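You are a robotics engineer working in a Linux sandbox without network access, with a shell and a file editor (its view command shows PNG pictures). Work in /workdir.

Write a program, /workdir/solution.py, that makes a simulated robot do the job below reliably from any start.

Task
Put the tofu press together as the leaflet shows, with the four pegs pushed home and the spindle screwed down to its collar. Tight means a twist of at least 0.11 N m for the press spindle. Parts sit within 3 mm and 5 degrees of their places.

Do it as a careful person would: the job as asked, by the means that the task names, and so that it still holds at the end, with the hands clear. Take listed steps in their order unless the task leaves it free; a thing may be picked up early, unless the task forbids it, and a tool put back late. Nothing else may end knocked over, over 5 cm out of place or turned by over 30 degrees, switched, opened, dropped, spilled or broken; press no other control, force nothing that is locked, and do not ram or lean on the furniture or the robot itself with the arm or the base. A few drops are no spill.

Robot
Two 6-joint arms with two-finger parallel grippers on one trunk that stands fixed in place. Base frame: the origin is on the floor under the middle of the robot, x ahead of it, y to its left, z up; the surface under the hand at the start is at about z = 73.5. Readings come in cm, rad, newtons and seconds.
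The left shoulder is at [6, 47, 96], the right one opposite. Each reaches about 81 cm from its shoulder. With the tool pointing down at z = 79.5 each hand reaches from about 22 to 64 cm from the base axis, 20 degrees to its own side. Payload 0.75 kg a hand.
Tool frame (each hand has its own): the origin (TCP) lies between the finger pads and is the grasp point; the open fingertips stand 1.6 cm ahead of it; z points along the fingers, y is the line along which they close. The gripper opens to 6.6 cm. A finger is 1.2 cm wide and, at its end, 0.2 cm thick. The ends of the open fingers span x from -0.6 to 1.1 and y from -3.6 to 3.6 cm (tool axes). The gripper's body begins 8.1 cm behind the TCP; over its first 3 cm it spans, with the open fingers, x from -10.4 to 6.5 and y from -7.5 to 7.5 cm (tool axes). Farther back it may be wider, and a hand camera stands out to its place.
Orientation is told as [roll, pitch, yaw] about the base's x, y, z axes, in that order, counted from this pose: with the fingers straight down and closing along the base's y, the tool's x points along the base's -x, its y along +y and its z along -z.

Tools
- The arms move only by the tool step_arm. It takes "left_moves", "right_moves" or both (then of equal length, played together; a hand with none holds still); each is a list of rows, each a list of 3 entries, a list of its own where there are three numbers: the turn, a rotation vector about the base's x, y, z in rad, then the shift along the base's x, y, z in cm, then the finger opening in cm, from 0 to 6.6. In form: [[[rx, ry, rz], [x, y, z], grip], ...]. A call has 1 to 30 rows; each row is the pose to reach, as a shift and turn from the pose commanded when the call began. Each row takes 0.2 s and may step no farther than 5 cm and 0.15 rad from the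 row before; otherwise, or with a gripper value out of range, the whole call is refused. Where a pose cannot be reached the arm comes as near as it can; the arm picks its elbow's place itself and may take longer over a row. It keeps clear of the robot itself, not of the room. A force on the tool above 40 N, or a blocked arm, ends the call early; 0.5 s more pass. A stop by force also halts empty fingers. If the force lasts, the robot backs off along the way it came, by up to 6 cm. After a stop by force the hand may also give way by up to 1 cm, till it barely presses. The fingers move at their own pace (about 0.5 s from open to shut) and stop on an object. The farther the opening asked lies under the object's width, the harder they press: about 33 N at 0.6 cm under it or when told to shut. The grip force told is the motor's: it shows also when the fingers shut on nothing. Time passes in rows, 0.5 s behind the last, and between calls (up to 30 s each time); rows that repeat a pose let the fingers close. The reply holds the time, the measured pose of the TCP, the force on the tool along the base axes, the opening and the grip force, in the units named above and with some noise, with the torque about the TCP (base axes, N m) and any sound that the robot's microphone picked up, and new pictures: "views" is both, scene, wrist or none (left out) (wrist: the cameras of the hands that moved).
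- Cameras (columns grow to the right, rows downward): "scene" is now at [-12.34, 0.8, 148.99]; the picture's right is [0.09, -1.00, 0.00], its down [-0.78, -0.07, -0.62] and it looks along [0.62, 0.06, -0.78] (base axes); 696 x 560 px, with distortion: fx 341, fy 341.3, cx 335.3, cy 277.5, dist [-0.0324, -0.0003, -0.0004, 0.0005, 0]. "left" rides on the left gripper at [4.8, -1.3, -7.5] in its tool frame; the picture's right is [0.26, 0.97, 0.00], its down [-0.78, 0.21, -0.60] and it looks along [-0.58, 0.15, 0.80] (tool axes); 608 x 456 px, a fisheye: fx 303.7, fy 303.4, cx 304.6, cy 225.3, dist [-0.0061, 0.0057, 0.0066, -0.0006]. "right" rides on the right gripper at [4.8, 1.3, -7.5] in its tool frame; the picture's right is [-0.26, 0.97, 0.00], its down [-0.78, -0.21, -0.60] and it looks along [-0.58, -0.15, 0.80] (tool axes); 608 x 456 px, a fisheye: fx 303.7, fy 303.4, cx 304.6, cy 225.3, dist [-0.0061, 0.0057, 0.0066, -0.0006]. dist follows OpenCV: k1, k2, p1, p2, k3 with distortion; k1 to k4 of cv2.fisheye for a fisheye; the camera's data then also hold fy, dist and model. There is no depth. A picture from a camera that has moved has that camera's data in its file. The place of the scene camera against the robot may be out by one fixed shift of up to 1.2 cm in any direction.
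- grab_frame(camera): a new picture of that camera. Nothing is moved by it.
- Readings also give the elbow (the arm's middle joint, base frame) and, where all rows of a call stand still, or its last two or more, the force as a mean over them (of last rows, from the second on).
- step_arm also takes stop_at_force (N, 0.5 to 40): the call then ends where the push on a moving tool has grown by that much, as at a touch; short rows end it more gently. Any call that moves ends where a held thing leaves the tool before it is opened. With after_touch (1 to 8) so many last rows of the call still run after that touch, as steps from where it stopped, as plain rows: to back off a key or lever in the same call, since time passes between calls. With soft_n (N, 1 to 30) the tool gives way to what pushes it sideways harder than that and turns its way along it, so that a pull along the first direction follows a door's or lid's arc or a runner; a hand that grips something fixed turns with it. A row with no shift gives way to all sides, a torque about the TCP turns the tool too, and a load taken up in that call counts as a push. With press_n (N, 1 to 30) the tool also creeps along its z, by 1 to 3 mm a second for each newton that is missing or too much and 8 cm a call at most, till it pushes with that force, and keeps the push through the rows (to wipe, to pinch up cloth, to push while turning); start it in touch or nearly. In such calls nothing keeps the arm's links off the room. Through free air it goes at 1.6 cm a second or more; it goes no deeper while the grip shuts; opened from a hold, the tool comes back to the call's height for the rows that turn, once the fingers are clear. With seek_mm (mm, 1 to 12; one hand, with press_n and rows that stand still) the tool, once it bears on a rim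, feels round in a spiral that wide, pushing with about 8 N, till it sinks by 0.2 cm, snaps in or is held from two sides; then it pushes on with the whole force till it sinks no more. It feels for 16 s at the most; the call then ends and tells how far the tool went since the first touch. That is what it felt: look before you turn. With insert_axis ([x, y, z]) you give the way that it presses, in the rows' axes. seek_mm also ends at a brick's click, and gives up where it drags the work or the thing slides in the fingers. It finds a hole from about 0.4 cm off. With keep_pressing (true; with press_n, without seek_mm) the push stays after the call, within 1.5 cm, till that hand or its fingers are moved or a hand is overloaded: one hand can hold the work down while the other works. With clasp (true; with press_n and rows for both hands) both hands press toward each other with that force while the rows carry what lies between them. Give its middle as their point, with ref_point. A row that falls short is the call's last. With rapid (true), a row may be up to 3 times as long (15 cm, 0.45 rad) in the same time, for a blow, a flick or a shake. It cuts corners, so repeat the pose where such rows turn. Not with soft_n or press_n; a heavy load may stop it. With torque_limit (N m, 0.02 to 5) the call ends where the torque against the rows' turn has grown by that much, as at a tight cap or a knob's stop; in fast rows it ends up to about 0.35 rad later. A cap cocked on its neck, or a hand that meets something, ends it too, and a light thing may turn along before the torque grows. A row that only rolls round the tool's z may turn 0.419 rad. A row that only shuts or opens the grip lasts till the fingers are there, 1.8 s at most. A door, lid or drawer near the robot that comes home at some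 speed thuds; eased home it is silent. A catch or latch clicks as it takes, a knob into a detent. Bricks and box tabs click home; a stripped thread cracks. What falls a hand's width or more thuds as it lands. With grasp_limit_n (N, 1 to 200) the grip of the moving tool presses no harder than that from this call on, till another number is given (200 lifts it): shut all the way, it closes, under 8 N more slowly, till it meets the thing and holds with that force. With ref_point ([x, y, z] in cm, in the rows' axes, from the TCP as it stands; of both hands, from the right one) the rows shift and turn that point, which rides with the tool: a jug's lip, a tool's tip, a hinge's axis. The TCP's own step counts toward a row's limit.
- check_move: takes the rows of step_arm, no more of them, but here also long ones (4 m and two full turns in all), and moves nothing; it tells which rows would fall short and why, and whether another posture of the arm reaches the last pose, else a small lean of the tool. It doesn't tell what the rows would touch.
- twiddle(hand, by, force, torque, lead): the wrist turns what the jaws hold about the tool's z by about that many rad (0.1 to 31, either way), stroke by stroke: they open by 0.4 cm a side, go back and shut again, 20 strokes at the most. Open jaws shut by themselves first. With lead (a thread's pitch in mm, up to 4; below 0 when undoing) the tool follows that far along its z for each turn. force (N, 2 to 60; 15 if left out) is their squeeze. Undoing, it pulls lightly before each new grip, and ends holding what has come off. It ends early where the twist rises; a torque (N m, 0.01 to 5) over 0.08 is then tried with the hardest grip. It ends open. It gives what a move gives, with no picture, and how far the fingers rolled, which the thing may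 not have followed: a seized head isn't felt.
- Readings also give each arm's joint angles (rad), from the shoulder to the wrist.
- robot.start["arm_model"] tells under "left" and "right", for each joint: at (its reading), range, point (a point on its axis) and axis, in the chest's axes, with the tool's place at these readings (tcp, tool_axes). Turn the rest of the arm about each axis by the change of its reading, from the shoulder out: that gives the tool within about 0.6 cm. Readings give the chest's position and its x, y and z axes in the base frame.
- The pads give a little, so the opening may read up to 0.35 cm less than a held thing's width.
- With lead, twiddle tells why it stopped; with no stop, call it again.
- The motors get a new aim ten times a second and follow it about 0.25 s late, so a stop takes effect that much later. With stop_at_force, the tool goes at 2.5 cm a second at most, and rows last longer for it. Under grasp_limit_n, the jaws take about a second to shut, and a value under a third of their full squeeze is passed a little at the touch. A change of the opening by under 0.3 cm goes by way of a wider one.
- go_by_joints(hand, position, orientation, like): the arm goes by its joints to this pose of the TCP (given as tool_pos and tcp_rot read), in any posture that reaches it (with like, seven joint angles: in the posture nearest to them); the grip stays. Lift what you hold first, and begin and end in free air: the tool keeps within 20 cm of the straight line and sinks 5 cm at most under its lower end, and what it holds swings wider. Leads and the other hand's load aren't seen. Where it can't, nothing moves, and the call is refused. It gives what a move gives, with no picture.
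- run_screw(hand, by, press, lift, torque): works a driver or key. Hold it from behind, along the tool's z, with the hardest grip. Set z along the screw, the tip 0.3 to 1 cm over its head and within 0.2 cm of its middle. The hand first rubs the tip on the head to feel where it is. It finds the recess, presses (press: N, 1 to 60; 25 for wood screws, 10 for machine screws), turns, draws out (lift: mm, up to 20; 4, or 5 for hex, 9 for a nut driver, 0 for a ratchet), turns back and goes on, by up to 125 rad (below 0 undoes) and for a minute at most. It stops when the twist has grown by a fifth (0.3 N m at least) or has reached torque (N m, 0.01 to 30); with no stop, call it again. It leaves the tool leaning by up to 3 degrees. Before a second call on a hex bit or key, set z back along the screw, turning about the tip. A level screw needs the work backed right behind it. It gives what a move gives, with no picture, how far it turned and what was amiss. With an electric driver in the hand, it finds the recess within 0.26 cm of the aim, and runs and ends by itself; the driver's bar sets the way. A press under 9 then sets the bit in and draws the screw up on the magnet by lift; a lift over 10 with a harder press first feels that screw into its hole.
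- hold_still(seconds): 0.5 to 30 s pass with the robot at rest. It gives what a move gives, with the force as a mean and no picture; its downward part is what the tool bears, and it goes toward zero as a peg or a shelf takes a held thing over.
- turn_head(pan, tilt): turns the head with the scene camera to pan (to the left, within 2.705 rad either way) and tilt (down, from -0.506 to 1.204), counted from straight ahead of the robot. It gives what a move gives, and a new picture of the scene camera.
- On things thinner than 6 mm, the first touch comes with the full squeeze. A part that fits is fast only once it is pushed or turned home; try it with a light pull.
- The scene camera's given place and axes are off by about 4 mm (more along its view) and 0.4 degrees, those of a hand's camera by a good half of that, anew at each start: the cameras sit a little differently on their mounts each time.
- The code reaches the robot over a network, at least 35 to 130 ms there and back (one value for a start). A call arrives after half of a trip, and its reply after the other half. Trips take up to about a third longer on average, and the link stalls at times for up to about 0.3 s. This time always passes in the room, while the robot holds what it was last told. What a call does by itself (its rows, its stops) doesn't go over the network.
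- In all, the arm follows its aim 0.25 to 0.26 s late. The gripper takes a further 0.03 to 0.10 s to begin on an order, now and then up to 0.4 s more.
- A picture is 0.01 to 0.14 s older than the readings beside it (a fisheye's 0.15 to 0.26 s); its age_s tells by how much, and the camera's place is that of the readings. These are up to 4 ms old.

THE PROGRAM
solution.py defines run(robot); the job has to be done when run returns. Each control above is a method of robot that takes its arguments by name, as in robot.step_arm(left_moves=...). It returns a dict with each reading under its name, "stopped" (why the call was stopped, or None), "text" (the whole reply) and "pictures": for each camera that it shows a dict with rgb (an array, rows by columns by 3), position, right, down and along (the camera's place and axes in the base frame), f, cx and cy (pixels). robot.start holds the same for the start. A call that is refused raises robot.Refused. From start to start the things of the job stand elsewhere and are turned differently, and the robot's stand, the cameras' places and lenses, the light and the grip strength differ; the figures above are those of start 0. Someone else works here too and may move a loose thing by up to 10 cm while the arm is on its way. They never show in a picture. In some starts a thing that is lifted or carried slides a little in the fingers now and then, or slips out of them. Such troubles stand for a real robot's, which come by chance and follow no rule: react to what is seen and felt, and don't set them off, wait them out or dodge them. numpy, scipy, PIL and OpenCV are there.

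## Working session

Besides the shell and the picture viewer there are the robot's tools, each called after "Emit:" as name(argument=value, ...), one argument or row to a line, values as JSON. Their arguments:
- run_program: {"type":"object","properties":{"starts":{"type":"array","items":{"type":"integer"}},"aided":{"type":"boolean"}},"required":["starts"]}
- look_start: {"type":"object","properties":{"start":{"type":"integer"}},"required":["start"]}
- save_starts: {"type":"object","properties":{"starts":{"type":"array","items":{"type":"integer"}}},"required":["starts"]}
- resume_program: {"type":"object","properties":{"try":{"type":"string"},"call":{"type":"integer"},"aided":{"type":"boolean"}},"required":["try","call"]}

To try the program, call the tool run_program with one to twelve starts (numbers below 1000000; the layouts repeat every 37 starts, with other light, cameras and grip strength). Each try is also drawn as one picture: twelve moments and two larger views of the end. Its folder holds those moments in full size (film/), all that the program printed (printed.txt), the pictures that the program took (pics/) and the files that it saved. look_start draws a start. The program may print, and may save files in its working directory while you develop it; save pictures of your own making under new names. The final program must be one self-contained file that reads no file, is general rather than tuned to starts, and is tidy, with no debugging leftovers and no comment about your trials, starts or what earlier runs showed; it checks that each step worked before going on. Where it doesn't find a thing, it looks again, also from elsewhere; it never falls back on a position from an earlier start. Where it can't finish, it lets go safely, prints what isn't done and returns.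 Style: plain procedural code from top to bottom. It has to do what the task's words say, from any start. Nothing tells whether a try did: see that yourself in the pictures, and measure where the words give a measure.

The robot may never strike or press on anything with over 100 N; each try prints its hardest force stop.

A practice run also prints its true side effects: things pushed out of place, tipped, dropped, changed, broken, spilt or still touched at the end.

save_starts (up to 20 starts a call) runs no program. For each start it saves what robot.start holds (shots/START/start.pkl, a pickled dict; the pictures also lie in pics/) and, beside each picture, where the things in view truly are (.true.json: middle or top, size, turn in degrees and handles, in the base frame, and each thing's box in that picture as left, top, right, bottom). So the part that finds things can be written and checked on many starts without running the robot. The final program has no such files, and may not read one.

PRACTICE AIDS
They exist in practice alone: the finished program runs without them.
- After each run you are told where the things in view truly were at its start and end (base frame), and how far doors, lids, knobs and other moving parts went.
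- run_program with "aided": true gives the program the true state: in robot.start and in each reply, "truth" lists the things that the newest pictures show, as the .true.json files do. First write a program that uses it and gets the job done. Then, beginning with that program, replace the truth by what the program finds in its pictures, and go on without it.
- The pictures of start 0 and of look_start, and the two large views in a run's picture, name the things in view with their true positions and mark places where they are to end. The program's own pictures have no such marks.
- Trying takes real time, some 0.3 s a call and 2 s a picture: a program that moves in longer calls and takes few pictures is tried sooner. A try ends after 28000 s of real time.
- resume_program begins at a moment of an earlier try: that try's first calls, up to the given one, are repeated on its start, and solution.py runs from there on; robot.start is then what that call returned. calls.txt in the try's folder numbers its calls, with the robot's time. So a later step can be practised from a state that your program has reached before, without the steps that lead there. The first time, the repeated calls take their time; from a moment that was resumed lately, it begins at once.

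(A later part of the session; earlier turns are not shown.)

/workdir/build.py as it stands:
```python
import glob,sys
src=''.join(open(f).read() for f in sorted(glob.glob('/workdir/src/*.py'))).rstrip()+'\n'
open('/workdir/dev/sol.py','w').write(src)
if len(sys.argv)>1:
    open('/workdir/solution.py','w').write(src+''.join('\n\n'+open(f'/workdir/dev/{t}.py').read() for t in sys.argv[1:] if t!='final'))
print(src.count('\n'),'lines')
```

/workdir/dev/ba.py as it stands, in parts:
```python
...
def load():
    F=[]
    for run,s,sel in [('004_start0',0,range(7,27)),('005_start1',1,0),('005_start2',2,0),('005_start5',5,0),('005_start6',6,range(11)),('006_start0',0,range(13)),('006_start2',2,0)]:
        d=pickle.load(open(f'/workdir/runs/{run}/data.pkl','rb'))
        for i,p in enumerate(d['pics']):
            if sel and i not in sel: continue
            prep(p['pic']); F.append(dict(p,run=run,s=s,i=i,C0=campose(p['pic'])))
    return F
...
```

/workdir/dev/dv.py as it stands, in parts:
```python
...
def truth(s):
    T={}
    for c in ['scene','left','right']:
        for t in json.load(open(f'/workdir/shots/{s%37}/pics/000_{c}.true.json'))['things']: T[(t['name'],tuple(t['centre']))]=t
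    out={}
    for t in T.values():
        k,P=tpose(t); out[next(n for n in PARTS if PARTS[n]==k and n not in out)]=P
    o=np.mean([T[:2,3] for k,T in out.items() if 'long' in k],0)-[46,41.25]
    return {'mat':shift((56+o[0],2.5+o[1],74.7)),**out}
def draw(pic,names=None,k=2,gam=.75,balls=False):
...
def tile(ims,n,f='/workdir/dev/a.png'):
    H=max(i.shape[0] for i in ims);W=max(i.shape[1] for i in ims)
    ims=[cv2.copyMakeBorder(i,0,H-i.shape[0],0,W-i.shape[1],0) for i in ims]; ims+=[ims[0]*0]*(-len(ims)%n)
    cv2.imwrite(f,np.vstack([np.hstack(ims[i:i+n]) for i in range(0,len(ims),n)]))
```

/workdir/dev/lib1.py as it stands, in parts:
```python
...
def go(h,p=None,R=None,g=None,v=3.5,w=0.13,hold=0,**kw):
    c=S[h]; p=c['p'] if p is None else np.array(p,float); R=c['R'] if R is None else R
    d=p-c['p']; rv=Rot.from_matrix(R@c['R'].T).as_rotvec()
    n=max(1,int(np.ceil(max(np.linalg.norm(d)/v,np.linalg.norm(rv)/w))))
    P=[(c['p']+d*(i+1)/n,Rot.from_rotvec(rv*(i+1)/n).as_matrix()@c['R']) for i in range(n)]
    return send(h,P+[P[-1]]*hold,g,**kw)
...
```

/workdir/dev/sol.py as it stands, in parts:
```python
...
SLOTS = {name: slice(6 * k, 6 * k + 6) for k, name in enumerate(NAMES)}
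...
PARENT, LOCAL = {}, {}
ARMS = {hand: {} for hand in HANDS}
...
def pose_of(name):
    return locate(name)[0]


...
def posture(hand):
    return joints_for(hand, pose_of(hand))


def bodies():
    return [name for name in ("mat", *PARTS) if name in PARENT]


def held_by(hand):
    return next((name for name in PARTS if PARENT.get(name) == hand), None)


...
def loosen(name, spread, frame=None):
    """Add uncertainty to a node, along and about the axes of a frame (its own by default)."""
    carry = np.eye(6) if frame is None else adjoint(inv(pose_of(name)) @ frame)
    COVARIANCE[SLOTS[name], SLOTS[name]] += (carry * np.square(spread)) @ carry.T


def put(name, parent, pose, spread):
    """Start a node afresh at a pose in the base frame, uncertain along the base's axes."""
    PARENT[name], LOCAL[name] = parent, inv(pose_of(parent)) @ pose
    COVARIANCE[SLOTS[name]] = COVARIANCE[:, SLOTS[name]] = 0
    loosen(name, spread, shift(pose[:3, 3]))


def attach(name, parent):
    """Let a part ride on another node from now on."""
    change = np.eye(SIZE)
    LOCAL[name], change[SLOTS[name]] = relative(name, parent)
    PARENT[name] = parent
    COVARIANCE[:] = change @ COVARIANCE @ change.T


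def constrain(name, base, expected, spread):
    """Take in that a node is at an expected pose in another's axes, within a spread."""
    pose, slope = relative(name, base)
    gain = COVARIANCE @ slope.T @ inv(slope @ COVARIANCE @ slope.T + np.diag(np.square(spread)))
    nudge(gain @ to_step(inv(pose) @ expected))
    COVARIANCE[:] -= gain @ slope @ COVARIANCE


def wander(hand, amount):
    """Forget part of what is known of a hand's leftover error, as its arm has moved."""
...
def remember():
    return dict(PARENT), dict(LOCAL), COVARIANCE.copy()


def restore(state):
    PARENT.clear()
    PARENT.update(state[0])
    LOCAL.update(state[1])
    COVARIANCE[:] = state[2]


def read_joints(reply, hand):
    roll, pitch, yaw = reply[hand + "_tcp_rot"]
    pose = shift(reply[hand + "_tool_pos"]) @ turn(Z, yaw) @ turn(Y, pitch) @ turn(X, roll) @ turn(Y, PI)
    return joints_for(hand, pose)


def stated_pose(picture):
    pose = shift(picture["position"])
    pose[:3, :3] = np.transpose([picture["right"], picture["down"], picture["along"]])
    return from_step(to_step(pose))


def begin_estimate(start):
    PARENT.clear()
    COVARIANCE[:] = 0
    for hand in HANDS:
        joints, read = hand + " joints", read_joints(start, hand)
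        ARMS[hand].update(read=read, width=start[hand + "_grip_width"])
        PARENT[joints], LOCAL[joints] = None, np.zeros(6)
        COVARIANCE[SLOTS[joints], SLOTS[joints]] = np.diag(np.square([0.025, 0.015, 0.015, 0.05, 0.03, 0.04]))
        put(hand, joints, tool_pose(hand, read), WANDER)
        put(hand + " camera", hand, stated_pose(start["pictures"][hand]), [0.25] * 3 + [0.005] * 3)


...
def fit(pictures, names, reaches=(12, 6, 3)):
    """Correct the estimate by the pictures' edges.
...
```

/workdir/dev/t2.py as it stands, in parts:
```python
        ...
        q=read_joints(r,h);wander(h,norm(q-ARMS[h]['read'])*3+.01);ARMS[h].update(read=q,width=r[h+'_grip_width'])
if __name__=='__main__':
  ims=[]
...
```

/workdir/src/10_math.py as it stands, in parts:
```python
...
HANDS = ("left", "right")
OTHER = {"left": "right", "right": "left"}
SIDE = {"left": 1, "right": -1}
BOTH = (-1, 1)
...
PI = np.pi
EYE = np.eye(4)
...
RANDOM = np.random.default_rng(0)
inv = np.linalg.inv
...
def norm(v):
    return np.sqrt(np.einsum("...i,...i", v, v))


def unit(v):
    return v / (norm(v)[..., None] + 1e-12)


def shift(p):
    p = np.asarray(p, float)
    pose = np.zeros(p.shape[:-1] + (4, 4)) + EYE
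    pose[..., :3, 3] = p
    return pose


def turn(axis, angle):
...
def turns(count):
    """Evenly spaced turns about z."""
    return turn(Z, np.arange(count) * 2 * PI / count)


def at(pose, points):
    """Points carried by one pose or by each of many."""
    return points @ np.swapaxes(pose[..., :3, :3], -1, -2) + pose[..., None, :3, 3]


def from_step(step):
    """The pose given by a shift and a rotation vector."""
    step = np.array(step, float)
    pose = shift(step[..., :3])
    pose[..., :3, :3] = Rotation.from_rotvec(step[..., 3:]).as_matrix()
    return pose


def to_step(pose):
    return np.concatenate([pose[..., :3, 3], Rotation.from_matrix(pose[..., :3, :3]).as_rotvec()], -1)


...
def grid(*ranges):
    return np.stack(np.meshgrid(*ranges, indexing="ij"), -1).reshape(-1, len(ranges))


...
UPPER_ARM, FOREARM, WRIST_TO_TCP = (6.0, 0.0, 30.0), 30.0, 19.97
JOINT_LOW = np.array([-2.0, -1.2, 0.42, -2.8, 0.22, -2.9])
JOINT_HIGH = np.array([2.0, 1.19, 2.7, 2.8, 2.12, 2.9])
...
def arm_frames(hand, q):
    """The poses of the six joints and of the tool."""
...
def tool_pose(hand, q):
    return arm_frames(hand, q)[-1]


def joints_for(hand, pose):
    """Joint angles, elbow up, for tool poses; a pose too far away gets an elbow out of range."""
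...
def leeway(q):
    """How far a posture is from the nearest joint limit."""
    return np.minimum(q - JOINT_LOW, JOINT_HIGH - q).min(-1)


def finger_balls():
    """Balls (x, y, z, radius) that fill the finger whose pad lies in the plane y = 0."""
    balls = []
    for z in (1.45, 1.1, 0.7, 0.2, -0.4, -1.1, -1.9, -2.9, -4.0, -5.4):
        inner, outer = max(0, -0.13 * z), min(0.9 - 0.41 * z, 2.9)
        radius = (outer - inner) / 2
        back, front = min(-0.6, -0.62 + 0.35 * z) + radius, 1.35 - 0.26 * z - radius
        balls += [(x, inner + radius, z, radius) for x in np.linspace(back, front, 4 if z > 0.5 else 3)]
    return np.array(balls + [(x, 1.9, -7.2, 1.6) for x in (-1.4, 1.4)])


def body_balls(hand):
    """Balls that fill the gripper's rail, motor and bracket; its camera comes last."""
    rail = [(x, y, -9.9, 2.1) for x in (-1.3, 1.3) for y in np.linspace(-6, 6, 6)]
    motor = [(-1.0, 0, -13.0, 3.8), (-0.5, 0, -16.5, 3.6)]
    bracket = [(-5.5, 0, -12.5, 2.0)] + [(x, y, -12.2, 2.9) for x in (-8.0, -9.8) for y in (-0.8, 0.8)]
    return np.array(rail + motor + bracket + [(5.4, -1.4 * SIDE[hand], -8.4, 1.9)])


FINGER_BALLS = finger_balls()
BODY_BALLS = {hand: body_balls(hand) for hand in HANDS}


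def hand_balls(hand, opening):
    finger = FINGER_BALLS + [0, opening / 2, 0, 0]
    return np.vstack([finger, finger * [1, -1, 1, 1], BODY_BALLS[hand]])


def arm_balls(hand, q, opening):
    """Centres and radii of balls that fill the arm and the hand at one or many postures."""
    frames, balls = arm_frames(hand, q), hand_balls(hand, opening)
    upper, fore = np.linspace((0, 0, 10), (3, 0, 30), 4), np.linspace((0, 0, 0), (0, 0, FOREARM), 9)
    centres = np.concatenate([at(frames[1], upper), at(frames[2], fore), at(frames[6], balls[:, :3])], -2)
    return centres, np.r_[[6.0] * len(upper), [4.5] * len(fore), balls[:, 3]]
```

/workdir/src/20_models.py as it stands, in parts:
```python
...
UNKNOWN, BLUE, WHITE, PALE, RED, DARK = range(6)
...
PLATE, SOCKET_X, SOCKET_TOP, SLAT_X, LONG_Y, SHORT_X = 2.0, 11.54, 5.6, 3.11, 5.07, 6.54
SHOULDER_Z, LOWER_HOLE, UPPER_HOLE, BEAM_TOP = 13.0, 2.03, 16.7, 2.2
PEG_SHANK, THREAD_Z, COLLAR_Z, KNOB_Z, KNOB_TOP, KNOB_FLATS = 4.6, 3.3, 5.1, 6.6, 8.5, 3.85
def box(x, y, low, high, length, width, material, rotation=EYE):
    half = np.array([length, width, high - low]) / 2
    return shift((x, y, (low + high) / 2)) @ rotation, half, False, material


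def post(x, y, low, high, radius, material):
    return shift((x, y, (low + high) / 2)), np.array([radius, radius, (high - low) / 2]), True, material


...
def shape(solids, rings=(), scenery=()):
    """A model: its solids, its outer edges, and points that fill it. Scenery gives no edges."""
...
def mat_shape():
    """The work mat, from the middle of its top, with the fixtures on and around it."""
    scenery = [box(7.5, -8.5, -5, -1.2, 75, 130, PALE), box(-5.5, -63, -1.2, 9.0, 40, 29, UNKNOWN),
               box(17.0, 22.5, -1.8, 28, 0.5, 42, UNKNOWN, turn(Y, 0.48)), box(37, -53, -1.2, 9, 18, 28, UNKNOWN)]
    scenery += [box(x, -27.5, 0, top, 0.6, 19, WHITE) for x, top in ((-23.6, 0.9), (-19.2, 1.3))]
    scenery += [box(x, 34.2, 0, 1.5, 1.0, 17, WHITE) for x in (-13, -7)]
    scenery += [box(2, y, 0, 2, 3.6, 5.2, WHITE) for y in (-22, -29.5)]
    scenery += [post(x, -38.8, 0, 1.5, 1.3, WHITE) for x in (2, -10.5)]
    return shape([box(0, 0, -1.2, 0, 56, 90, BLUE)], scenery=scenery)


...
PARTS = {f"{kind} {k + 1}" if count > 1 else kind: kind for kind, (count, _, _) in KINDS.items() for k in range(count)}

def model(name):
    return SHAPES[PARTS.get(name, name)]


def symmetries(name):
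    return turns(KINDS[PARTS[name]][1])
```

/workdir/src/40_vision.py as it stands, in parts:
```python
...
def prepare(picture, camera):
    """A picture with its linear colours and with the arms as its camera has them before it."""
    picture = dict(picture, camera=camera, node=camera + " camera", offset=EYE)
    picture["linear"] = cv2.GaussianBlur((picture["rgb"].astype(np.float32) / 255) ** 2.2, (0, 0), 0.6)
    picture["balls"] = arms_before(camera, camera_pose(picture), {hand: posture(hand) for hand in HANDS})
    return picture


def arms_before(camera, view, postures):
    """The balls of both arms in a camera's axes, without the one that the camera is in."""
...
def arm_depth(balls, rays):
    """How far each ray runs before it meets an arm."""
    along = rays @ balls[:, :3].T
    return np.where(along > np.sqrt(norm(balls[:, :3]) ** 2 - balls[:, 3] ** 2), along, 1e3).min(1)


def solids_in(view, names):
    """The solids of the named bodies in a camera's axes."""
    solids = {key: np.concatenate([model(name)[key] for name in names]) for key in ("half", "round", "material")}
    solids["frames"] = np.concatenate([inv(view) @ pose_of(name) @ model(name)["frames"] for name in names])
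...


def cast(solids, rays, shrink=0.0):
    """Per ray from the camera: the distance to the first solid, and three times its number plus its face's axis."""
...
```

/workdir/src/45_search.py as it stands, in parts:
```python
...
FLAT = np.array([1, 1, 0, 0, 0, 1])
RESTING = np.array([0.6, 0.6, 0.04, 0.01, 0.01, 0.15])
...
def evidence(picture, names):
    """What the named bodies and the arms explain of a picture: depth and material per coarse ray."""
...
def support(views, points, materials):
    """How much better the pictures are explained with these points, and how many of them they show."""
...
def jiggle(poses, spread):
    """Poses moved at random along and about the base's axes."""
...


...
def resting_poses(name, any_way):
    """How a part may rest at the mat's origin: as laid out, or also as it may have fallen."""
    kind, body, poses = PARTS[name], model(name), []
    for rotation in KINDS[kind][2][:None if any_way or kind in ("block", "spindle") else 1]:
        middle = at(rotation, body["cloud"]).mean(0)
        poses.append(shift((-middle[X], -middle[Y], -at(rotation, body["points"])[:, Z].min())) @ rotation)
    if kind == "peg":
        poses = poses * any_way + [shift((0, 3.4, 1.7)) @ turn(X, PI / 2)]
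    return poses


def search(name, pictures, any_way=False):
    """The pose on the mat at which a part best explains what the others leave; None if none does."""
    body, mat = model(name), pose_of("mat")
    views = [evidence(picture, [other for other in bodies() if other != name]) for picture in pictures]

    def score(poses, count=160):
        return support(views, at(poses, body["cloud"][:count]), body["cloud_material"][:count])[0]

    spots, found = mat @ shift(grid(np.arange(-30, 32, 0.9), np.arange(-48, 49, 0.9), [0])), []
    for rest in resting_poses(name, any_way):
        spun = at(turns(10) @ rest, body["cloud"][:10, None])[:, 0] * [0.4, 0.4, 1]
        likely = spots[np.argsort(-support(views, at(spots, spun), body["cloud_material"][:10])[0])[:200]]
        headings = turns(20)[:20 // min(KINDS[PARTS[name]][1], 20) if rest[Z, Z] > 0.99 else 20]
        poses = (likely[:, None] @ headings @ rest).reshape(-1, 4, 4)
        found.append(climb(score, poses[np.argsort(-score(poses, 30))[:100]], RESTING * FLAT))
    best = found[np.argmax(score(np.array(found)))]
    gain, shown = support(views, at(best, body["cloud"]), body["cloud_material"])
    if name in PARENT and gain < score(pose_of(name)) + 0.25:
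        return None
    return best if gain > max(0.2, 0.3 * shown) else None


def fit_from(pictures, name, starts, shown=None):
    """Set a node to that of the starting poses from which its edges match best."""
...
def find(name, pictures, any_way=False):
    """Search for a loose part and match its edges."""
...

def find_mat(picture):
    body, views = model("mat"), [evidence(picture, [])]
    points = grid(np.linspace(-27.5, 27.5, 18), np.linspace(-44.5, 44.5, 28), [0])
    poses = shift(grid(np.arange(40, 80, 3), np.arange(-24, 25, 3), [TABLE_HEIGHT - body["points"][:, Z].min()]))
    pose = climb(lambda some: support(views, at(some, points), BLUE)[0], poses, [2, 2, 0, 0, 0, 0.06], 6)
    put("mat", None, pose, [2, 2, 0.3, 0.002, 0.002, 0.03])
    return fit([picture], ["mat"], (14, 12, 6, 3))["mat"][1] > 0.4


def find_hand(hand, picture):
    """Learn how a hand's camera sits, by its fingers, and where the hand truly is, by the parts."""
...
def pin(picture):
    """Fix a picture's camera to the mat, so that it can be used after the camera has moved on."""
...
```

View /workdir/dev/a.png

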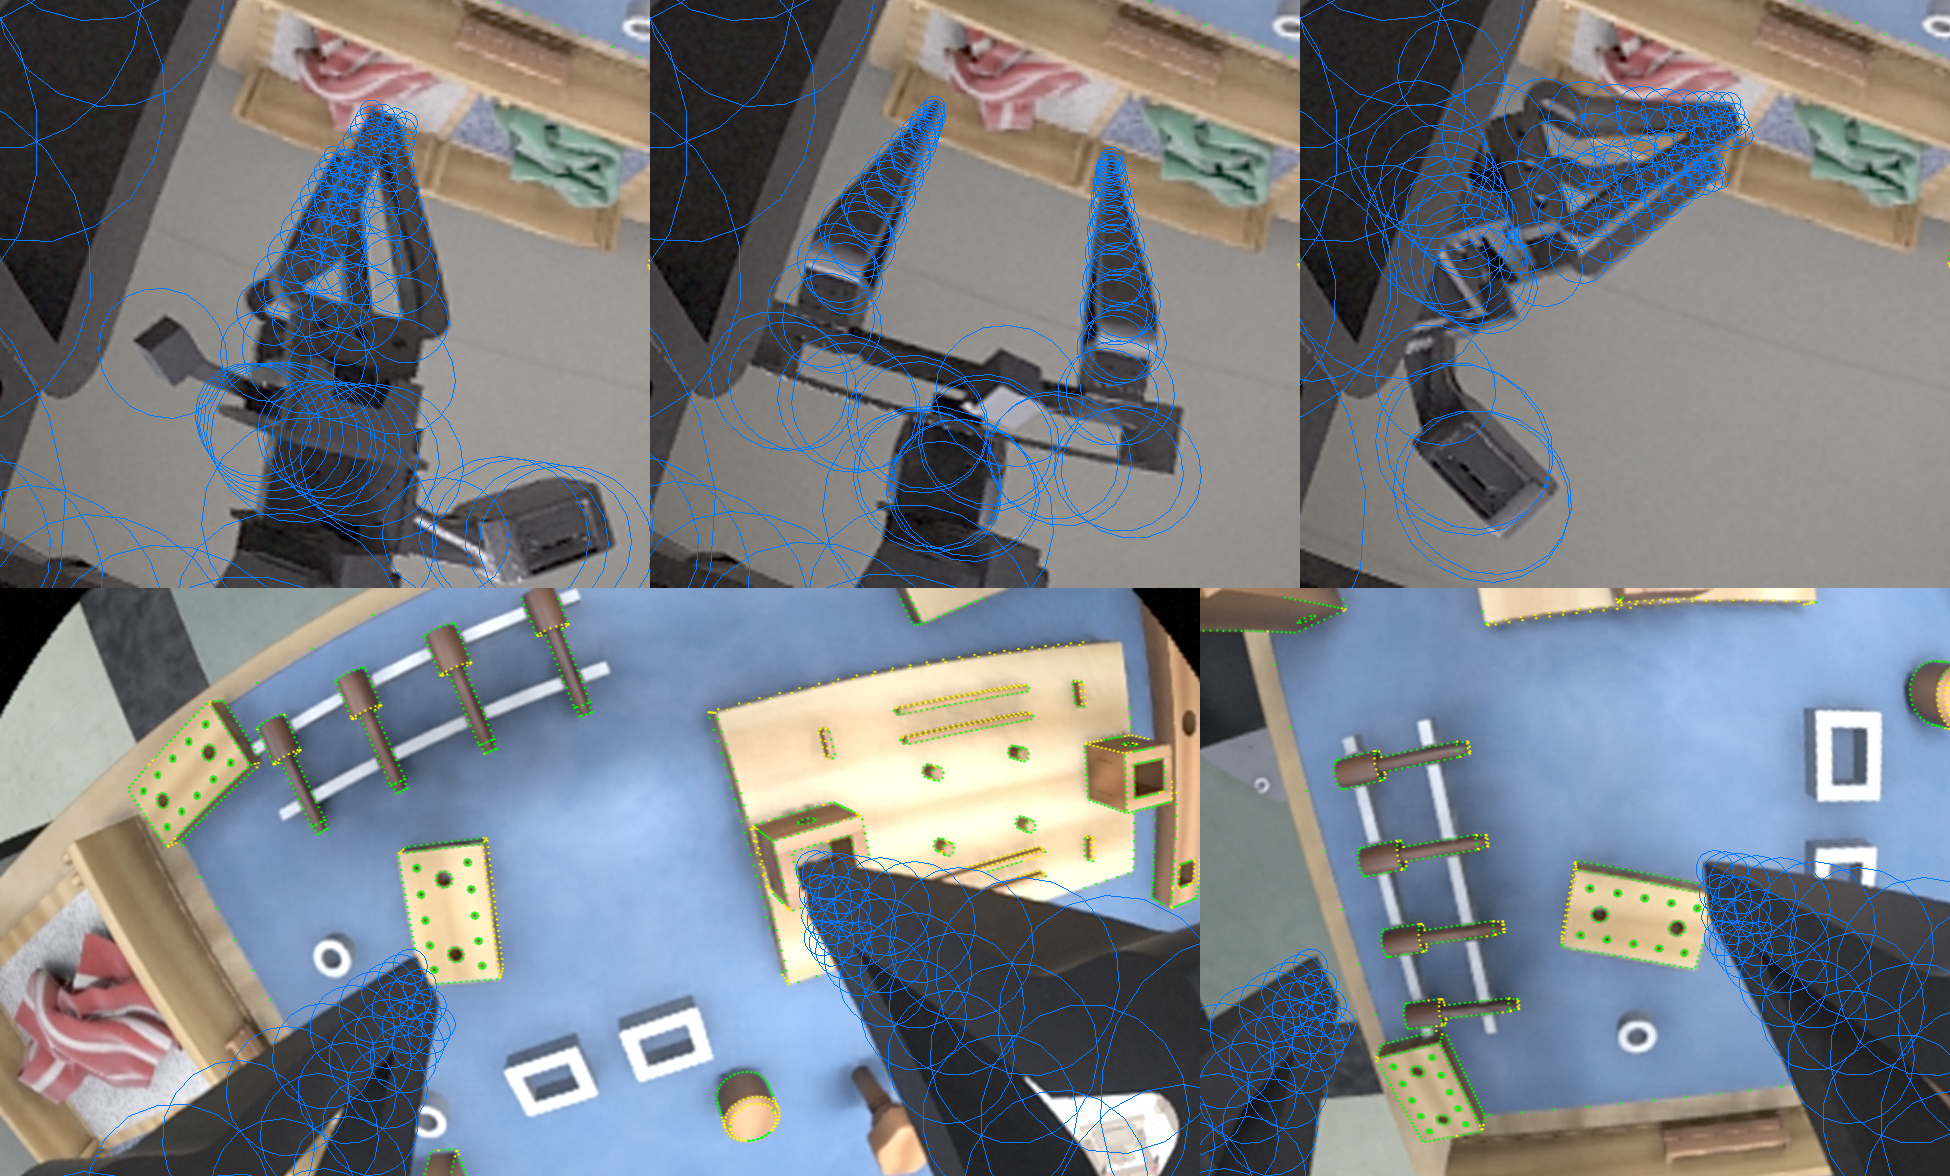

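```bash
cd /workdir/src && python - <<'E'
s=open('10_math.py').read()
a=s.index('def finger_balls')
s=s[:a]+'''def finger_balls():
    """Balls (x, y, z, radius) that fill the finger whose pad lies in the plane y = 0."""
    balls = []
    for z in (1.45, 1.1, 0.7, 0.2, -0.4, -1.1, -1.9, -2.9, -4.0, -5.4):
        inner, outer = max(0, -0.13 * z), min(0.92 - 0.43 * z, 2.9)
        radius = (outer - inner) / 2
        back, front = min(-0.5, -0.62 + 0.35 * z) + 0.6 * radius, 1.27 - 0.24 * z - 0.6 * radius
        balls += [(x, inner + radius, z, radius) for x in np.linspace(back, front, 4)]
    return np.array(balls + [(x, 1.9, -7.2, 1.6) for x in (-1.4, 1.4)])


def body_balls(hand):
    """Balls that fill the gripper's rail, motor, bracket and camera."""
    rail = [(x, y, -9.6, 2.0) for x in (-1.2, 1.2) for y in np.linspace(-6.2, 6.2, 6)]
    motor = [(-1.0, 0, -13.0, 3.8), (-0.5, 0, -16.5, 3.8)]
    bracket = [(-5.5, 0, -12.5, 2.0)] + [(x, y, -12.2, 2.8) for x in (-8.0, -9.6) for y in (-0.8, 0.8)]
    return np.array(rail + motor + bracket + [(5.3, -1.4 * SIDE[hand], -8.3, 1.8)])


FINGER_BALLS = finger_balls()
HAND_BALLS = {hand: np.vstack([FINGER_BALLS, FINGER_BALLS * [1, -1, 1, 1], body_balls(hand)]) for hand in HANDS}


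def hand_balls(hand, opening):
    """Centres, in the tool's axes, and radii of the hand's balls at one or many openings."""
    balls = HAND_BALLS[hand]
    jaw = np.sign(balls[:, :3]) * [0, 0.5, 0] * (np.arange(len(balls)) < 2 * len(FINGER_BALLS))[:, None]
    return balls[:, :3] + np.multiply.outer(opening, jaw), balls[:, 3]


def arm_balls(hand, q, opening):
    """Centres and radii of balls that fill the arm and the hand at one or many postures."""
    frames, (centres, radii) = arm_frames(hand, q), hand_balls(hand, opening)
    upper, fore = np.linspace((0, 0, 16), (3, 0, 30), 3), np.linspace((0, 0, 0), (0, 0, FOREARM), 9)
    centres = np.concatenate([at(frames[1], upper), at(frames[2], fore), at(frames[6], centres)], -2)
    return centres, np.r_[[5.5] * len(upper), [4.5] * len(fore), radii]


'''
open('10_math.py','w').write(s)
s=open('20_models.py').read()
s=s.replace('''    scenery += [box(x, -27.5, 0, top, 0.6, 19, WHITE) for x, top in ((-23.6, 0.9), (-19.2, 1.3))]
    scenery += [box(x, 34.2, 0, 1.5, 1.0, 17, WHITE) for x in (-13, -7)]
    scenery += [box(2, y, 0, 2, 3.6, 5.2, WHITE) for y in (-22, -29.5)]
    scenery += [post(x, -38.8, 0, 1.5, 1.3, WHITE) for x in (2, -10.5)]
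''','''    scenery += [box(0, 59, -1.2, 70, 120, 2, UNKNOWN)]
    scenery += [box(x, -27.5, 0, top, 0.6, 19, WHITE) for x, top in ((-24.1, 0.9), (-19.9, 1.3))]
    scenery += [box(x, 34.2, 0, 1.5, 1.0, 17, WHITE) for x in (-13.5, -7.5)]
    scenery += [box(1.5, y, 0, 2, 3.6, 5.2, WHITE) for y in (-22, -29.5)]
    scenery += [post(x, -38.8, 0, 1.5, 1.3, WHITE) for x in (1.5, -11)]
''')
s=s.replace('''

def model(name):''','''# Where the racks on the mat hold their parts.
RACK_SLOTS = {
    "short side": [shift((-10.5, y, 0.3)) for y in (27.5, 32)],
    "long side": [shift((-10.5, y, 0.3)) for y in (36.5, 41)],
    "peg": [shift((-18.4, y, 1.7)) @ turn(Y, -PI / 2) for y in (-20, -25, -30, -35)],
}


def model(name):''',1)
open('20_models.py','w').write(s)
s=open('45_search.py').read()
s=s.replace('''    best = found[np.argmax(score(np.array(found)))]
''','''    best = found[np.argmax(score(np.array(found)) * np.r_[1.15, np.ones(len(found) - 1)])]
''').replace('''        poses = poses * any_way + [shift((0, 3.4, 1.7)) @ turn(X, PI / 2)]
''','''        poses.append(shift((0, 3.4, 1.7)) @ turn(X, PI / 2))
''').replace('''def find_mat(''','''def find_in_rack(name, pictures):
    """Look for a part in the free slots of its rack."""
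    body, views = model(name), [evidence(picture, bodies()) for picture in pictures]
    for slot in RACK_SLOTS.get(PARTS[name], []):
        pose = pose_of("mat") @ slot
        gain, shown = support(views, at(pose, body["cloud"]), body["cloud_material"])
        if gain > 0.25 * shown and all(norm(pose_of(other)[:3, 3] - pose[:3, 3]) > 2 for other in bodies()):
            put(name, "mat", pose, [0.2, 0.1, 0.06, 0.015, 0.015, 0.02])
            return True
    return False


def find_mat(''')
open('45_search.py','w').write(s)
E
sed -i 's/shift((56+o\[0\]/shift((56.5+o[0]/' ../dev/dv.py
cat > 50_plan.py <<'E'
# ---------------------------------------------------------------- clearance and routes

FAR = 3.0
STANDOFF = 5.0
WIDE = 6.6
JOINT_PACE = np.array([1.5, 1.5, 1.3, 1.0, 1.0, 1.0])


def body_distance(name, points):
    """Signed distance from points, in a body's axes, to the body."""
    body, least = model(name), np.full(points.shape[:-1], 1e3)
    for into_solid, half, is_round in zip(inv(body["frames"]), body["half"], body["round"]):
        local = np.abs(at(into_solid, points))
        if is_round:
            local[..., X], local[..., Y] = norm(local[..., :2]), 0
        beyond = local - half
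        least = np.minimum(least, norm(np.maximum(beyond, 0)) + np.minimum(beyond.max(-1), 0))
    return least


def balls_gap(centres, radii, others, other_radii):
    """Per ball, the gap to the nearest of the other balls."""
    squared = norm(centres)[..., None] ** 2 + norm(others) ** 2 - 2 * centres @ others.T
    return (np.sqrt(np.abs(squared)) - other_radii).min(-1) - radii


def clearance(hand, q, opening, skip=None, other=None, load=None):
    """The least gap, up to FAR, between an arm at many postures and the bodies.

    One body may be skipped, the other arm may be taken in at given postures, and a load (a
    part's pose in the tool's axes) makes the skipped part ride along.
    """
    centres, radii = arm_balls(hand, q, opening)
    if load is not None:
        points = at(tool_pose(hand, q) @ load, model(skip)["points"][::4])
        centres, radii = np.concatenate([centres, points], -2), np.r_[radii, np.zeros(points.shape[-2])]
    radii = np.broadcast_to(radii, centres.shape[:-1])
    gap = np.minimum(FAR, np.maximum(centres[..., X] - 17, centres[..., Z] - 84) - radii)
    for name in bodies():
        if name != skip:
            local, edge = at(inv(pose_of(name)), centres), model(name)["points"]
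            near = (norm(local - np.clip(local, edge.min(0), edge.max(0))) < radii + FAR) | (name == "mat")
            gap[near] = np.minimum(gap[near], body_distance(name, local[near]) - radii[near])
    for other_q in [] if other is None else other:
        others, other_radii = arm_balls(OTHER[hand], other_q, ARMS[OTHER[hand]]["width"])
        near = norm(centres - np.clip(centres, others.min(0), others.max(0))) < radii + FAR + 4
        gap[near] = np.minimum(gap[near], balls_gap(centres[near], radii[near], others, other_radii))
    return gap.min(-1)


def room(hand, q, opening, other=None):
    """The clearance of a hand and what it holds, with the other arm where it stands."""
    name = held_by(hand)
    other = [posture(OTHER[hand])] if other is None else other
    return clearance(hand, q, opening, name, other, LOCAL[name] if name else None)


def route(hand, goal, opening):
    """Postures through which an arm gets clear of everything to a goal; None if none are found."""
    ends = np.array([posture(hand), goal])
    end_gaps = room(hand, ends, opening)

    def is_clear(q):
        away = 8 * norm((q[:, None] - ends) * JOINT_PACE)
        return room(hand, q, opening) > np.minimum(1.8, (np.minimum(end_gaps, 1.2) - 0.45 + away / 4).min(1))

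    raised = joints_for(hand, shift(grid([0], [0], (4, 8, 14)))[:, None] @ tool_pose(hand, ends)).reshape(-1, 6)
    between = ends[0] + RANDOM.uniform(-0.1, 1.1, (60, 1)) * (ends[1] - ends[0])
    between += RANDOM.normal([0, -0.2, 0, 0, 0, 0], [0.15, 0.2, 0.25, 0.15, 0.25, 0.15], between.shape)
    nodes = np.clip(np.vstack([raised, ends - [0, 0.25, 0, 0, 0, 0], between]), JOINT_LOW, JOINT_HIGH)
    nodes = np.vstack([ends, nodes[is_clear(nodes)]])
    lengths, checked = norm((nodes[:, None] - nodes) * JOINT_PACE) + 0.1, set()
    for _ in range(150):
        previous = dijkstra(lengths, indices=1, return_predecessors=True)[1]
        if previous[0] < 0:
            break
        path = [0]
        while path[-1] != 1:
            path.append(previous[path[-1]])
        for a, b in zip(path, path[1:]):
            if (a, b) not in checked and not is_clear(np.linspace(nodes[a], nodes[b], int(20 * lengths[a, b]))).all():
                lengths[a, b] = lengths[b, a] = np.inf
                break
            checked.add((a, b))
        else:
            return nodes[path]
    return None


# ---------------------------------------------------------------- grasps

PAD = (0.3, 0.0, 0.6)
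# Per kind: the point between the pads, the axis along which they close, the width, and a penalty.
GRIPS = {
    "upright": [((0, 0, z), axis, 2 if axis == Y else 3 if z < SHOULDER_Z else 1.8, abs(z - 9) / 10)
                for z in (4.5, 8.5, 11.5, 15) for axis in (X, Y)],
    "slat": [((0, y, z), X, 4.6, y / 5 + z - 1.2) for y in (0, 1.4, 2.7) for z in (1.25, 1.5)],
    "long side": [((x, 0, 4.6), Y, 1.1, x / 8) for x in (0, 2.3, 4.6)] + [((2, 0.7, 3), Z, 6, 3)],
    "short side": [((x, 0, 4.8), Y, 1.1, x / 8) for x in (0, 2.3, 4.6)] + [((2, 0.7, 3), Z, 6, 3)],
    "lid": [((x, 0, 4.1), Y, 2.8, x / 5) for x in (0, 1.9)] + [((0, 0, 4.2), X, 6, 1.5)]
           + [((4.9, 0, 0.55), Z, 1.1, 2), ((0, 3.4, 0.55), Z, 1.1, 2)],
    "beam": [((x, 0, 1.35), Y, 3.6, x * x / 30) for x in (0, 2.5, 5, 8)] + [((3, 0.6, 1.1), Z, 2.2, 2)],
    "block": [((0, 0, z), Y, 3.6, abs(z - 2.5)) for z in (1.8, 2.5, 3.0)],
    "peg": [((0, 0, z), Y, 1.6, z - 5.8) for z in (5.8, 6.15)] + [((0, 0, z), Y, 0.8, 0.5) for z in (1.2, 3.0)],
    "spindle": [((0, 0, 7.6), Y, KNOB_FLATS, 0), ((0, 0, 5.7), Y, 2.7, 0.7), ((0, 0, 2.4), Y, 1.5, 0.7)],
}


def grasps_of(name):
    """Tool poses in a part's axes, per symmetry and grasp, with each grasp's width and penalty."""
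    rows = []
    for point, axis, width, penalty in GRIPS[PARTS[name]]:
        closing = shift(point) @ (turn(Z, -PI / 2), EYE, turn(X, PI / 2))[axis]
        tools = (closing @ turn(Y, np.arange(36) * PI / 18)[:, None] @ turns(2) @ inv(shift(PAD))).reshape(-1, 4, 4)
        centres, radii = hand_balls("left", width + 0.1)
        free = (body_distance(name, at(tools, centres)) > radii).all(1)
        rows += [(tool, width, penalty) for tool in tools[free]]
    tools, widths, penalties = (np.array(column) for column in zip(*rows))
    return symmetries(name)[:, None] @ tools, widths, penalties


GRASPS = {kind: grasps_of(name) for name, kind in PARTS.items()}


def strain(q):
    """A penalty for postures near a stretched elbow, a straight wrist or a joint limit."""
    near = np.maximum(0, JOINT_LOW + 0.35 - q) ** 2 + np.maximum(0, q - JOINT_HIGH + 0.2) ** 2
    return 25 * near.sum(-1) + 0.05 * (np.abs(q[..., 3]) + np.abs(q[..., 5]))


def holding_costs(hand, name, poses, tools, widths):
    """The cost of holding a part by each grasp through the poses, gripping or letting go at the first."""
    reach = np.array([pose @ tools for pose in poses] + [poses[0] @ tools @ shift((0, 0, -d)) for d in (2.5, STANDOFF)])
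    q, costs = joints_for(hand, reach), np.full(tools.shape[:-2], np.inf)
    able = (leeway(q).min(0) > 0.04) & (np.ptp(q, axis=0).max(-1) < 2.6) & (reach[0, ..., Z, Z] < 0.4)
    if able.any():
        q, openings = q[:, able], np.broadcast_to(widths + 0.6, able.shape)[able]
        gaps = clearance(hand, q[0], openings, name)
        for some in q[1:]:
            free = gaps > 0.04
            gaps[free] = np.minimum(gaps[free], clearance(hand, some[free], openings[free], name))
        costs[able] = np.where(gaps > 0.04, strain(q).max(0) + 0.25 / (np.abs(gaps) + 0.1), np.inf)
    return costs


def picking_costs(hand, name):
    tools, widths, penalties = GRASPS[PARTS[name]]
    return holding_costs(hand, name, [pose_of(name), shift((0, 0, 4)) @ pose_of(name)], tools, widths) + penalties


def placing_costs(hand, name, job, tools, widths):
    goal = goal_of(job)
    poses = [goal, goal @ shift((0, 0, job["hover"]))]
    if job["kind"] == "spindle":
        poses += [goal @ shift((0, 0, 2)) @ turn(Z, way * PI / 6) for way in BOTH]
    return holding_costs(hand, name, poses, tools, widths)


def jaw_opening(hand, name, tool, width):
    """The widest opening with which a hand can come to a grasp or leave it."""
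    q = joints_for(hand, tool @ shift(grid([0], [0], (0, -1.5, -3, -STANDOFF))))
    openings = np.minimum(WIDE, width + np.array([3, 2.2, 1.6, 1.1, 0.7]))
    gaps = np.array([clearance(hand, q, opening, name, [posture(OTHER[hand])]).min() for opening in openings])
    return openings[np.argmax(gaps > min(0.5, gaps[-1] - 0.1))]


MEETINGS = (shift(grid((36, 44), (-10, 0, 10), (92, 100, 108)))[:, None]
            @ from_step(np.c_[np.zeros((150, 3)), Rotation.random(150, random_state=0).as_rotvec()])).reshape(-1, 4, 4)


def plan_handover(name, giver, given, given_width, taken, taken_width):
    """The cost and the part's pose for passing it from one grasp to another."""
    taker, backs = OTHER[giver], shift(grid([0], [0], (0, -2.5, -STANDOFF)))
    (centres, radii), (others, other_radii) = hand_balls(giver, given_width + 0.9), hand_balls(taker, taken_width + 0.9)
    gap = min(balls_gap(at(given @ backs, centres), radii, at(taken, others), other_radii).min(),
              balls_gap(at(taken @ backs, others), other_radii, at(given, centres), radii).min())
    if gap > 0.25:
        giving = joints_for(giver, MEETINGS @ given)
        poses, giving = MEETINGS[leeway(giving) > 0.25], giving[leeway(giving) > 0.25]
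        taking = joints_for(taker, poses @ taken)
        costs = strain(giving) + strain(taking) + poses[:, Z, 3] / 30 - 3 + np.abs(poses[:, Y, 3]) / 100
        for k in np.argsort(costs + 99 * (leeway(taking) < 0.25))[:25]:
            one, two = joints_for(giver, poses[k] @ given @ backs), joints_for(taker, poses[k] @ taken @ backs)
            if (leeway(np.vstack([one, two])).min() > 0.1
                    and clearance(giver, one, WIDE, name, load=inv(given)).min() > 2.5
                    and clearance(taker, two, WIDE, name).min() > 2.5):
                return costs[k] + 0.5 / gap, poses[k]
    return np.inf, None


def best_handover(name, giver, given, widths, costs, taking_costs):
    """The cheapest pair of a giver's and a taker's grasp: cost, both their indices, and the part's pose."""
    tools, taken_widths, _ = GRASPS[PARTS[name]]
    facing = np.einsum("ai,sgi->asg", given[:, :3, Z], tools[..., :3, Z])
    apart = norm(given[:, None, None, :3, 3] - tools[..., :3, 3])
    rough = costs[:, None, None] + taking_costs + 99 * (facing > 0.05 * apart + 0.1)
    rough = rough + 0.5 * facing + 2 / (apart + 0.3) + RANDOM.uniform(0, 1, rough.shape)
    best, tried = (np.inf, None, None, None), 0
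    for a, s, g in zip(*np.unravel_index(np.argsort(rough, axis=None)[:600], rough.shape)):
        if rough[a, s, g] > 90 or tried > 12:
            break
        cost, pose = plan_handover(name, giver, given[a], widths[a], tools[s, g], taken_widths[g])
        tried += cost < np.inf
        if cost + costs[a] + taking_costs[g] < best[0]:
            best = (cost + costs[a] + taking_costs[g], a, (s, g), pose)
    return best


def final_costs(hand, name, job):
    """Per grasp, the cost of placing a part with it."""
    tools, widths, penalties = GRASPS[PARTS[name]]
    return placing_costs(hand, name, job, tools, widths).min(0) + penalties


def plan_pick(job, names):
    """The part to fetch for a job, the hand, its grasp and the grasp's width."""
    tools, widths, _ = GRASPS[job["kind"]]
    placing = {hand: final_costs(hand, names[0], job) for hand in HANDS}
    picking = {(name, hand): picking_costs(hand, name) for name in names for hand in HANDS}
    options = []
    for (name, hand), costs in picking.items():
        for total in (costs + placing[hand], costs + 30):
            options.append((total.min(), name, hand, np.unravel_index(total.argmin(), total.shape)))
    for (name, hand), costs in sorted(picking.items(), key=lambda item: item[1].min()):
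        if costs.min() + placing[OTHER[hand]].min() + 3 < min(option[0] for option in options):
            order = np.argsort(costs + RANDOM.uniform(0, 1, costs.shape), axis=None)[:40]
            s, g = np.unravel_index(order, costs.shape)
            cost, a, _, _ = best_handover(name, hand, tools[s, g], widths[g], costs[s, g], placing[OTHER[hand]])
            if cost < np.inf:
                options.append((cost + 1.5, name, hand, (s[a], g[a])))
    cost, name, hand, (s, g) = min(options, key=lambda option: option[0])
    if cost == np.inf:
        raise RuntimeError(f"no hand can grip the {job['kind']}")
    return name, hand, tools[s, g], widths[g]


# ---------------------------------------------------------------- viewpoints

def plan_view(hand, groups, distances, tilts, other=None, across=None):
    """A posture from which a hand's camera shows most of each group of points; None if there is none.

    The other arm may go through the given postures; a view square to the given lines is preferred.
    """
    centre = np.mean([group.mean(0) for group in groups], 0)
    heading, tilt, roll, distance = grid(np.arange(24) * PI / 12, tilts, np.arange(12) * PI / 6, distances).T
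    views = (shift(centre) @ turn(Z, heading) @ turn(Y, PI - tilt) @ turn(Z, roll)
             @ shift(np.outer(distance, (0, 0, -1))) @ turn(X, -0.33))
    mount, now = LOCAL[hand + " camera"], posture(hand)
    q = joints_for(hand, views @ inv(mount))
    q = np.vstack([now, RANDOM.permutation(q[leeway(q) > 0.08])[:300]])
    q = q[room(hand, q, WIDE, other) > 2][:70]
    points, parts = np.vstack(groups), np.cumsum([len(group) for group in groups])[:-1]
    solids, other_now, scores = solids_in(EYE, bodies()), posture(OTHER[hand]), []
    for candidate, view in zip(q, tool_pose(hand, q) @ mount):
        local = at(inv(view), points)
        rays, balls = unit(local), arms_before(hand, view, {hand: candidate, OTHER[hand]: other_now})
        depth = np.minimum(cast(dict(solids, frames=inv(view) @ solids["frames"]), rays)[0], arm_depth(balls, rays))
        shown = (depth > norm(local) - 0.1) & (np.abs(rays[:, :2]) < (0.8, 0.64)).all(1) & (rays[:, Z] > 0.55)
        shown = shown * np.minimum(1, min(distances) / norm(local)) ** 2
        score = np.prod([some.mean() + 0.02 for some in np.split(shown, parts)]) ** (1 / len(groups))
        for line in [] if across is None else across:
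            score *= 0.3 + norm(np.cross(unit(centre - view[:3, 3]), unit(line)))
        scores.append(np.log(score) - 0.05 * norm(candidate - now) - 0.15 * (candidate != now).any())
    return q[np.argmax(scores)] if scores else None


E
cat > 60_motion.py <<'E'
# ---------------------------------------------------------------- moving

# A joint stands off its command by a sag, plus a band of friction against the way it last moved.
SAG = np.array([0, -0.010, -0.003, 0, -0.002, 0])
BAND = np.array([0.0045, 0.0125, 0.006, 0.003, 0.002, 0.005])


def begin_arms():
    for arm in ARMS.values():
        arm.update(command=arm["read"] + SAG, sag=SAG.copy(), band=BAND.copy(), way=np.zeros(6), grip=WIDE)


def take_readings(reply):
    """Bring the estimate up to a reply's readings, and notice a part that has left a hand."""
    for hand, arm in ARMS.items():
        read = read_joints(reply, hand)
        wander(hand, 1.5 * norm((read - arm["read"]) * JOINT_PACE))
        arm.update(read=read, width=reply[hand + "_grip_width"])
    for hand, arm in ARMS.items():
        name = held_by(hand)
        if name and arm["width"] < max(0.2, arm["holding"] - 1):
            del PARENT[name]
            raise RuntimeError(f"the {PARTS[name]} has slipped out of the {hand} hand")


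def rows_for(hand, commands):
    """The rows of one call through joint commands."""
    start, poses = tool_pose(hand, ARMS[hand]["command"]), tool_pose(hand, commands)
    turned = Rotation.from_matrix(poses[:, :3, :3] @ start[:3, :3].T).as_rotvec()
    return [[a, b, float(ARMS[hand]["grip"])] for a, b in zip(turned.tolist(), (poses - start)[:, :3, 3].tolist())]


def row_count(hand, start, end, stride, swing):
    """How many rows a straight move of the joints takes at a stride in cm and a swing in rad."""
    poses = tool_pose(hand, np.linspace(start, end, 9))
    steps = to_step(inv(poses[:-1]) @ poses[1:])
    return int(8 * max(norm(steps[:, :3]).max() / stride, norm(steps[:, 3:]).max() / swing)) + 1


def follow(robot, hand, path, touching=False, **options):
    """Move an arm through postures, a row each, leading every joint by its sag and its friction."""
    arm = ARMS[hand]
    last, way, commands = arm["read"], arm["way"], [arm["command"]]
    for wanted in np.array(path) - posture(hand) + arm["read"]:
        way, last = np.where(np.abs(wanted - last) > 0.0004, np.sign(wanted - last), way), wanted
        command = np.clip(wanted + arm["sag"] + arm["band"] * way, JOINT_LOW - 0.08, JOINT_HIGH + 0.03)
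        commands += list(np.linspace(commands[-1], command, row_count(hand, commands[-1], command, 4.7, 0.14) + 1)[1:])
    commands = np.array(commands[1:] + commands[-1:])
    short = norm(last - arm["read"]) < 0.15
    for first in range(0, len(commands), 30):
        some = commands[first:first + 30]
        reply = robot.step_arm(**{hand + "_moves": rows_for(hand, some)}, **options)
        arm["command"] = some[-1]
        if reply["stopped"] or "out of reach" in reply["text"]:
            arm.update(command=read_joints(reply, hand), way=np.zeros(6))
        take_readings(reply)
        if reply["stopped"] and not options:
            raise RuntimeError(f"the {hand} arm was stopped: {reply['stopped']}")
    if not touching and not reply["stopped"]:
        surprise = arm["command"] - arm["read"] - arm["sag"] - arm["band"] * way
        widen = 0.15 * surprise * short * (way * arm["way"] < 0)
        arm.update(band=np.clip(arm["band"] + widen * way, BAND / 3, 2.5 * BAND), sag=arm["sag"] + 0.8 * surprise - widen)
    arm["way"] = way
    return reply


def glide(robot, hand, tool, stride=1.2, **options):
    """Move the tool straight to a pose."""
    start = pose_of(hand)
    step = to_step(inv(start) @ tool)
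    count = int(max(norm(step[:3]), 10 * norm(step[3:])) / stride) + 1
    path = joints_for(hand, start @ from_step(np.outer(np.arange(1, count + 1) / count, step)))
    if leeway(path).min() < -0.07:
        raise RuntimeError(f"the {hand} arm cannot reach")
    return follow(robot, hand, path, **options)


def settle(robot, hand, tool, within, points=((0, 0, 1), (0, 0, -3), (0, 3, 0))):
    """Go to a pose, and correct until given points of the tool are read to be there."""
    for _ in range(4):
        if norm(at(pose_of(hand), np.array(points)) - at(tool, np.array(points))).max() < within:
            break
        glide(robot, hand, tool)


def rest(robot, hands=HANDS, rows=1):
    still = {hand + "_moves": rows_for(hand, np.tile(ARMS[hand]["command"], (rows, 1))) for hand in hands}
    take_readings(robot.step_arm(**still))


def set_grip(robot, hand, opening):
    ARMS[hand]["grip"] = opening
    rest(robot, [hand], 2)


def parking(hand):
    return np.array([-0.25 * SIDE[hand], -0.5, 1.7, 0, 1.7, 0])


def travel(robot, hand, goal, opening=WIDE):
    """Take an arm to a posture by a clear route, sending the other away if it is in the way."""
    arm, other = ARMS[hand], OTHER[hand]
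    size = arm["width"] if held_by(hand) else max(opening, arm["width"])
    crowded = not held_by(other) and room(hand, goal, size) < min(1.5, room(hand, goal, size, []))
    nodes = None if crowded else route(hand, goal, size)
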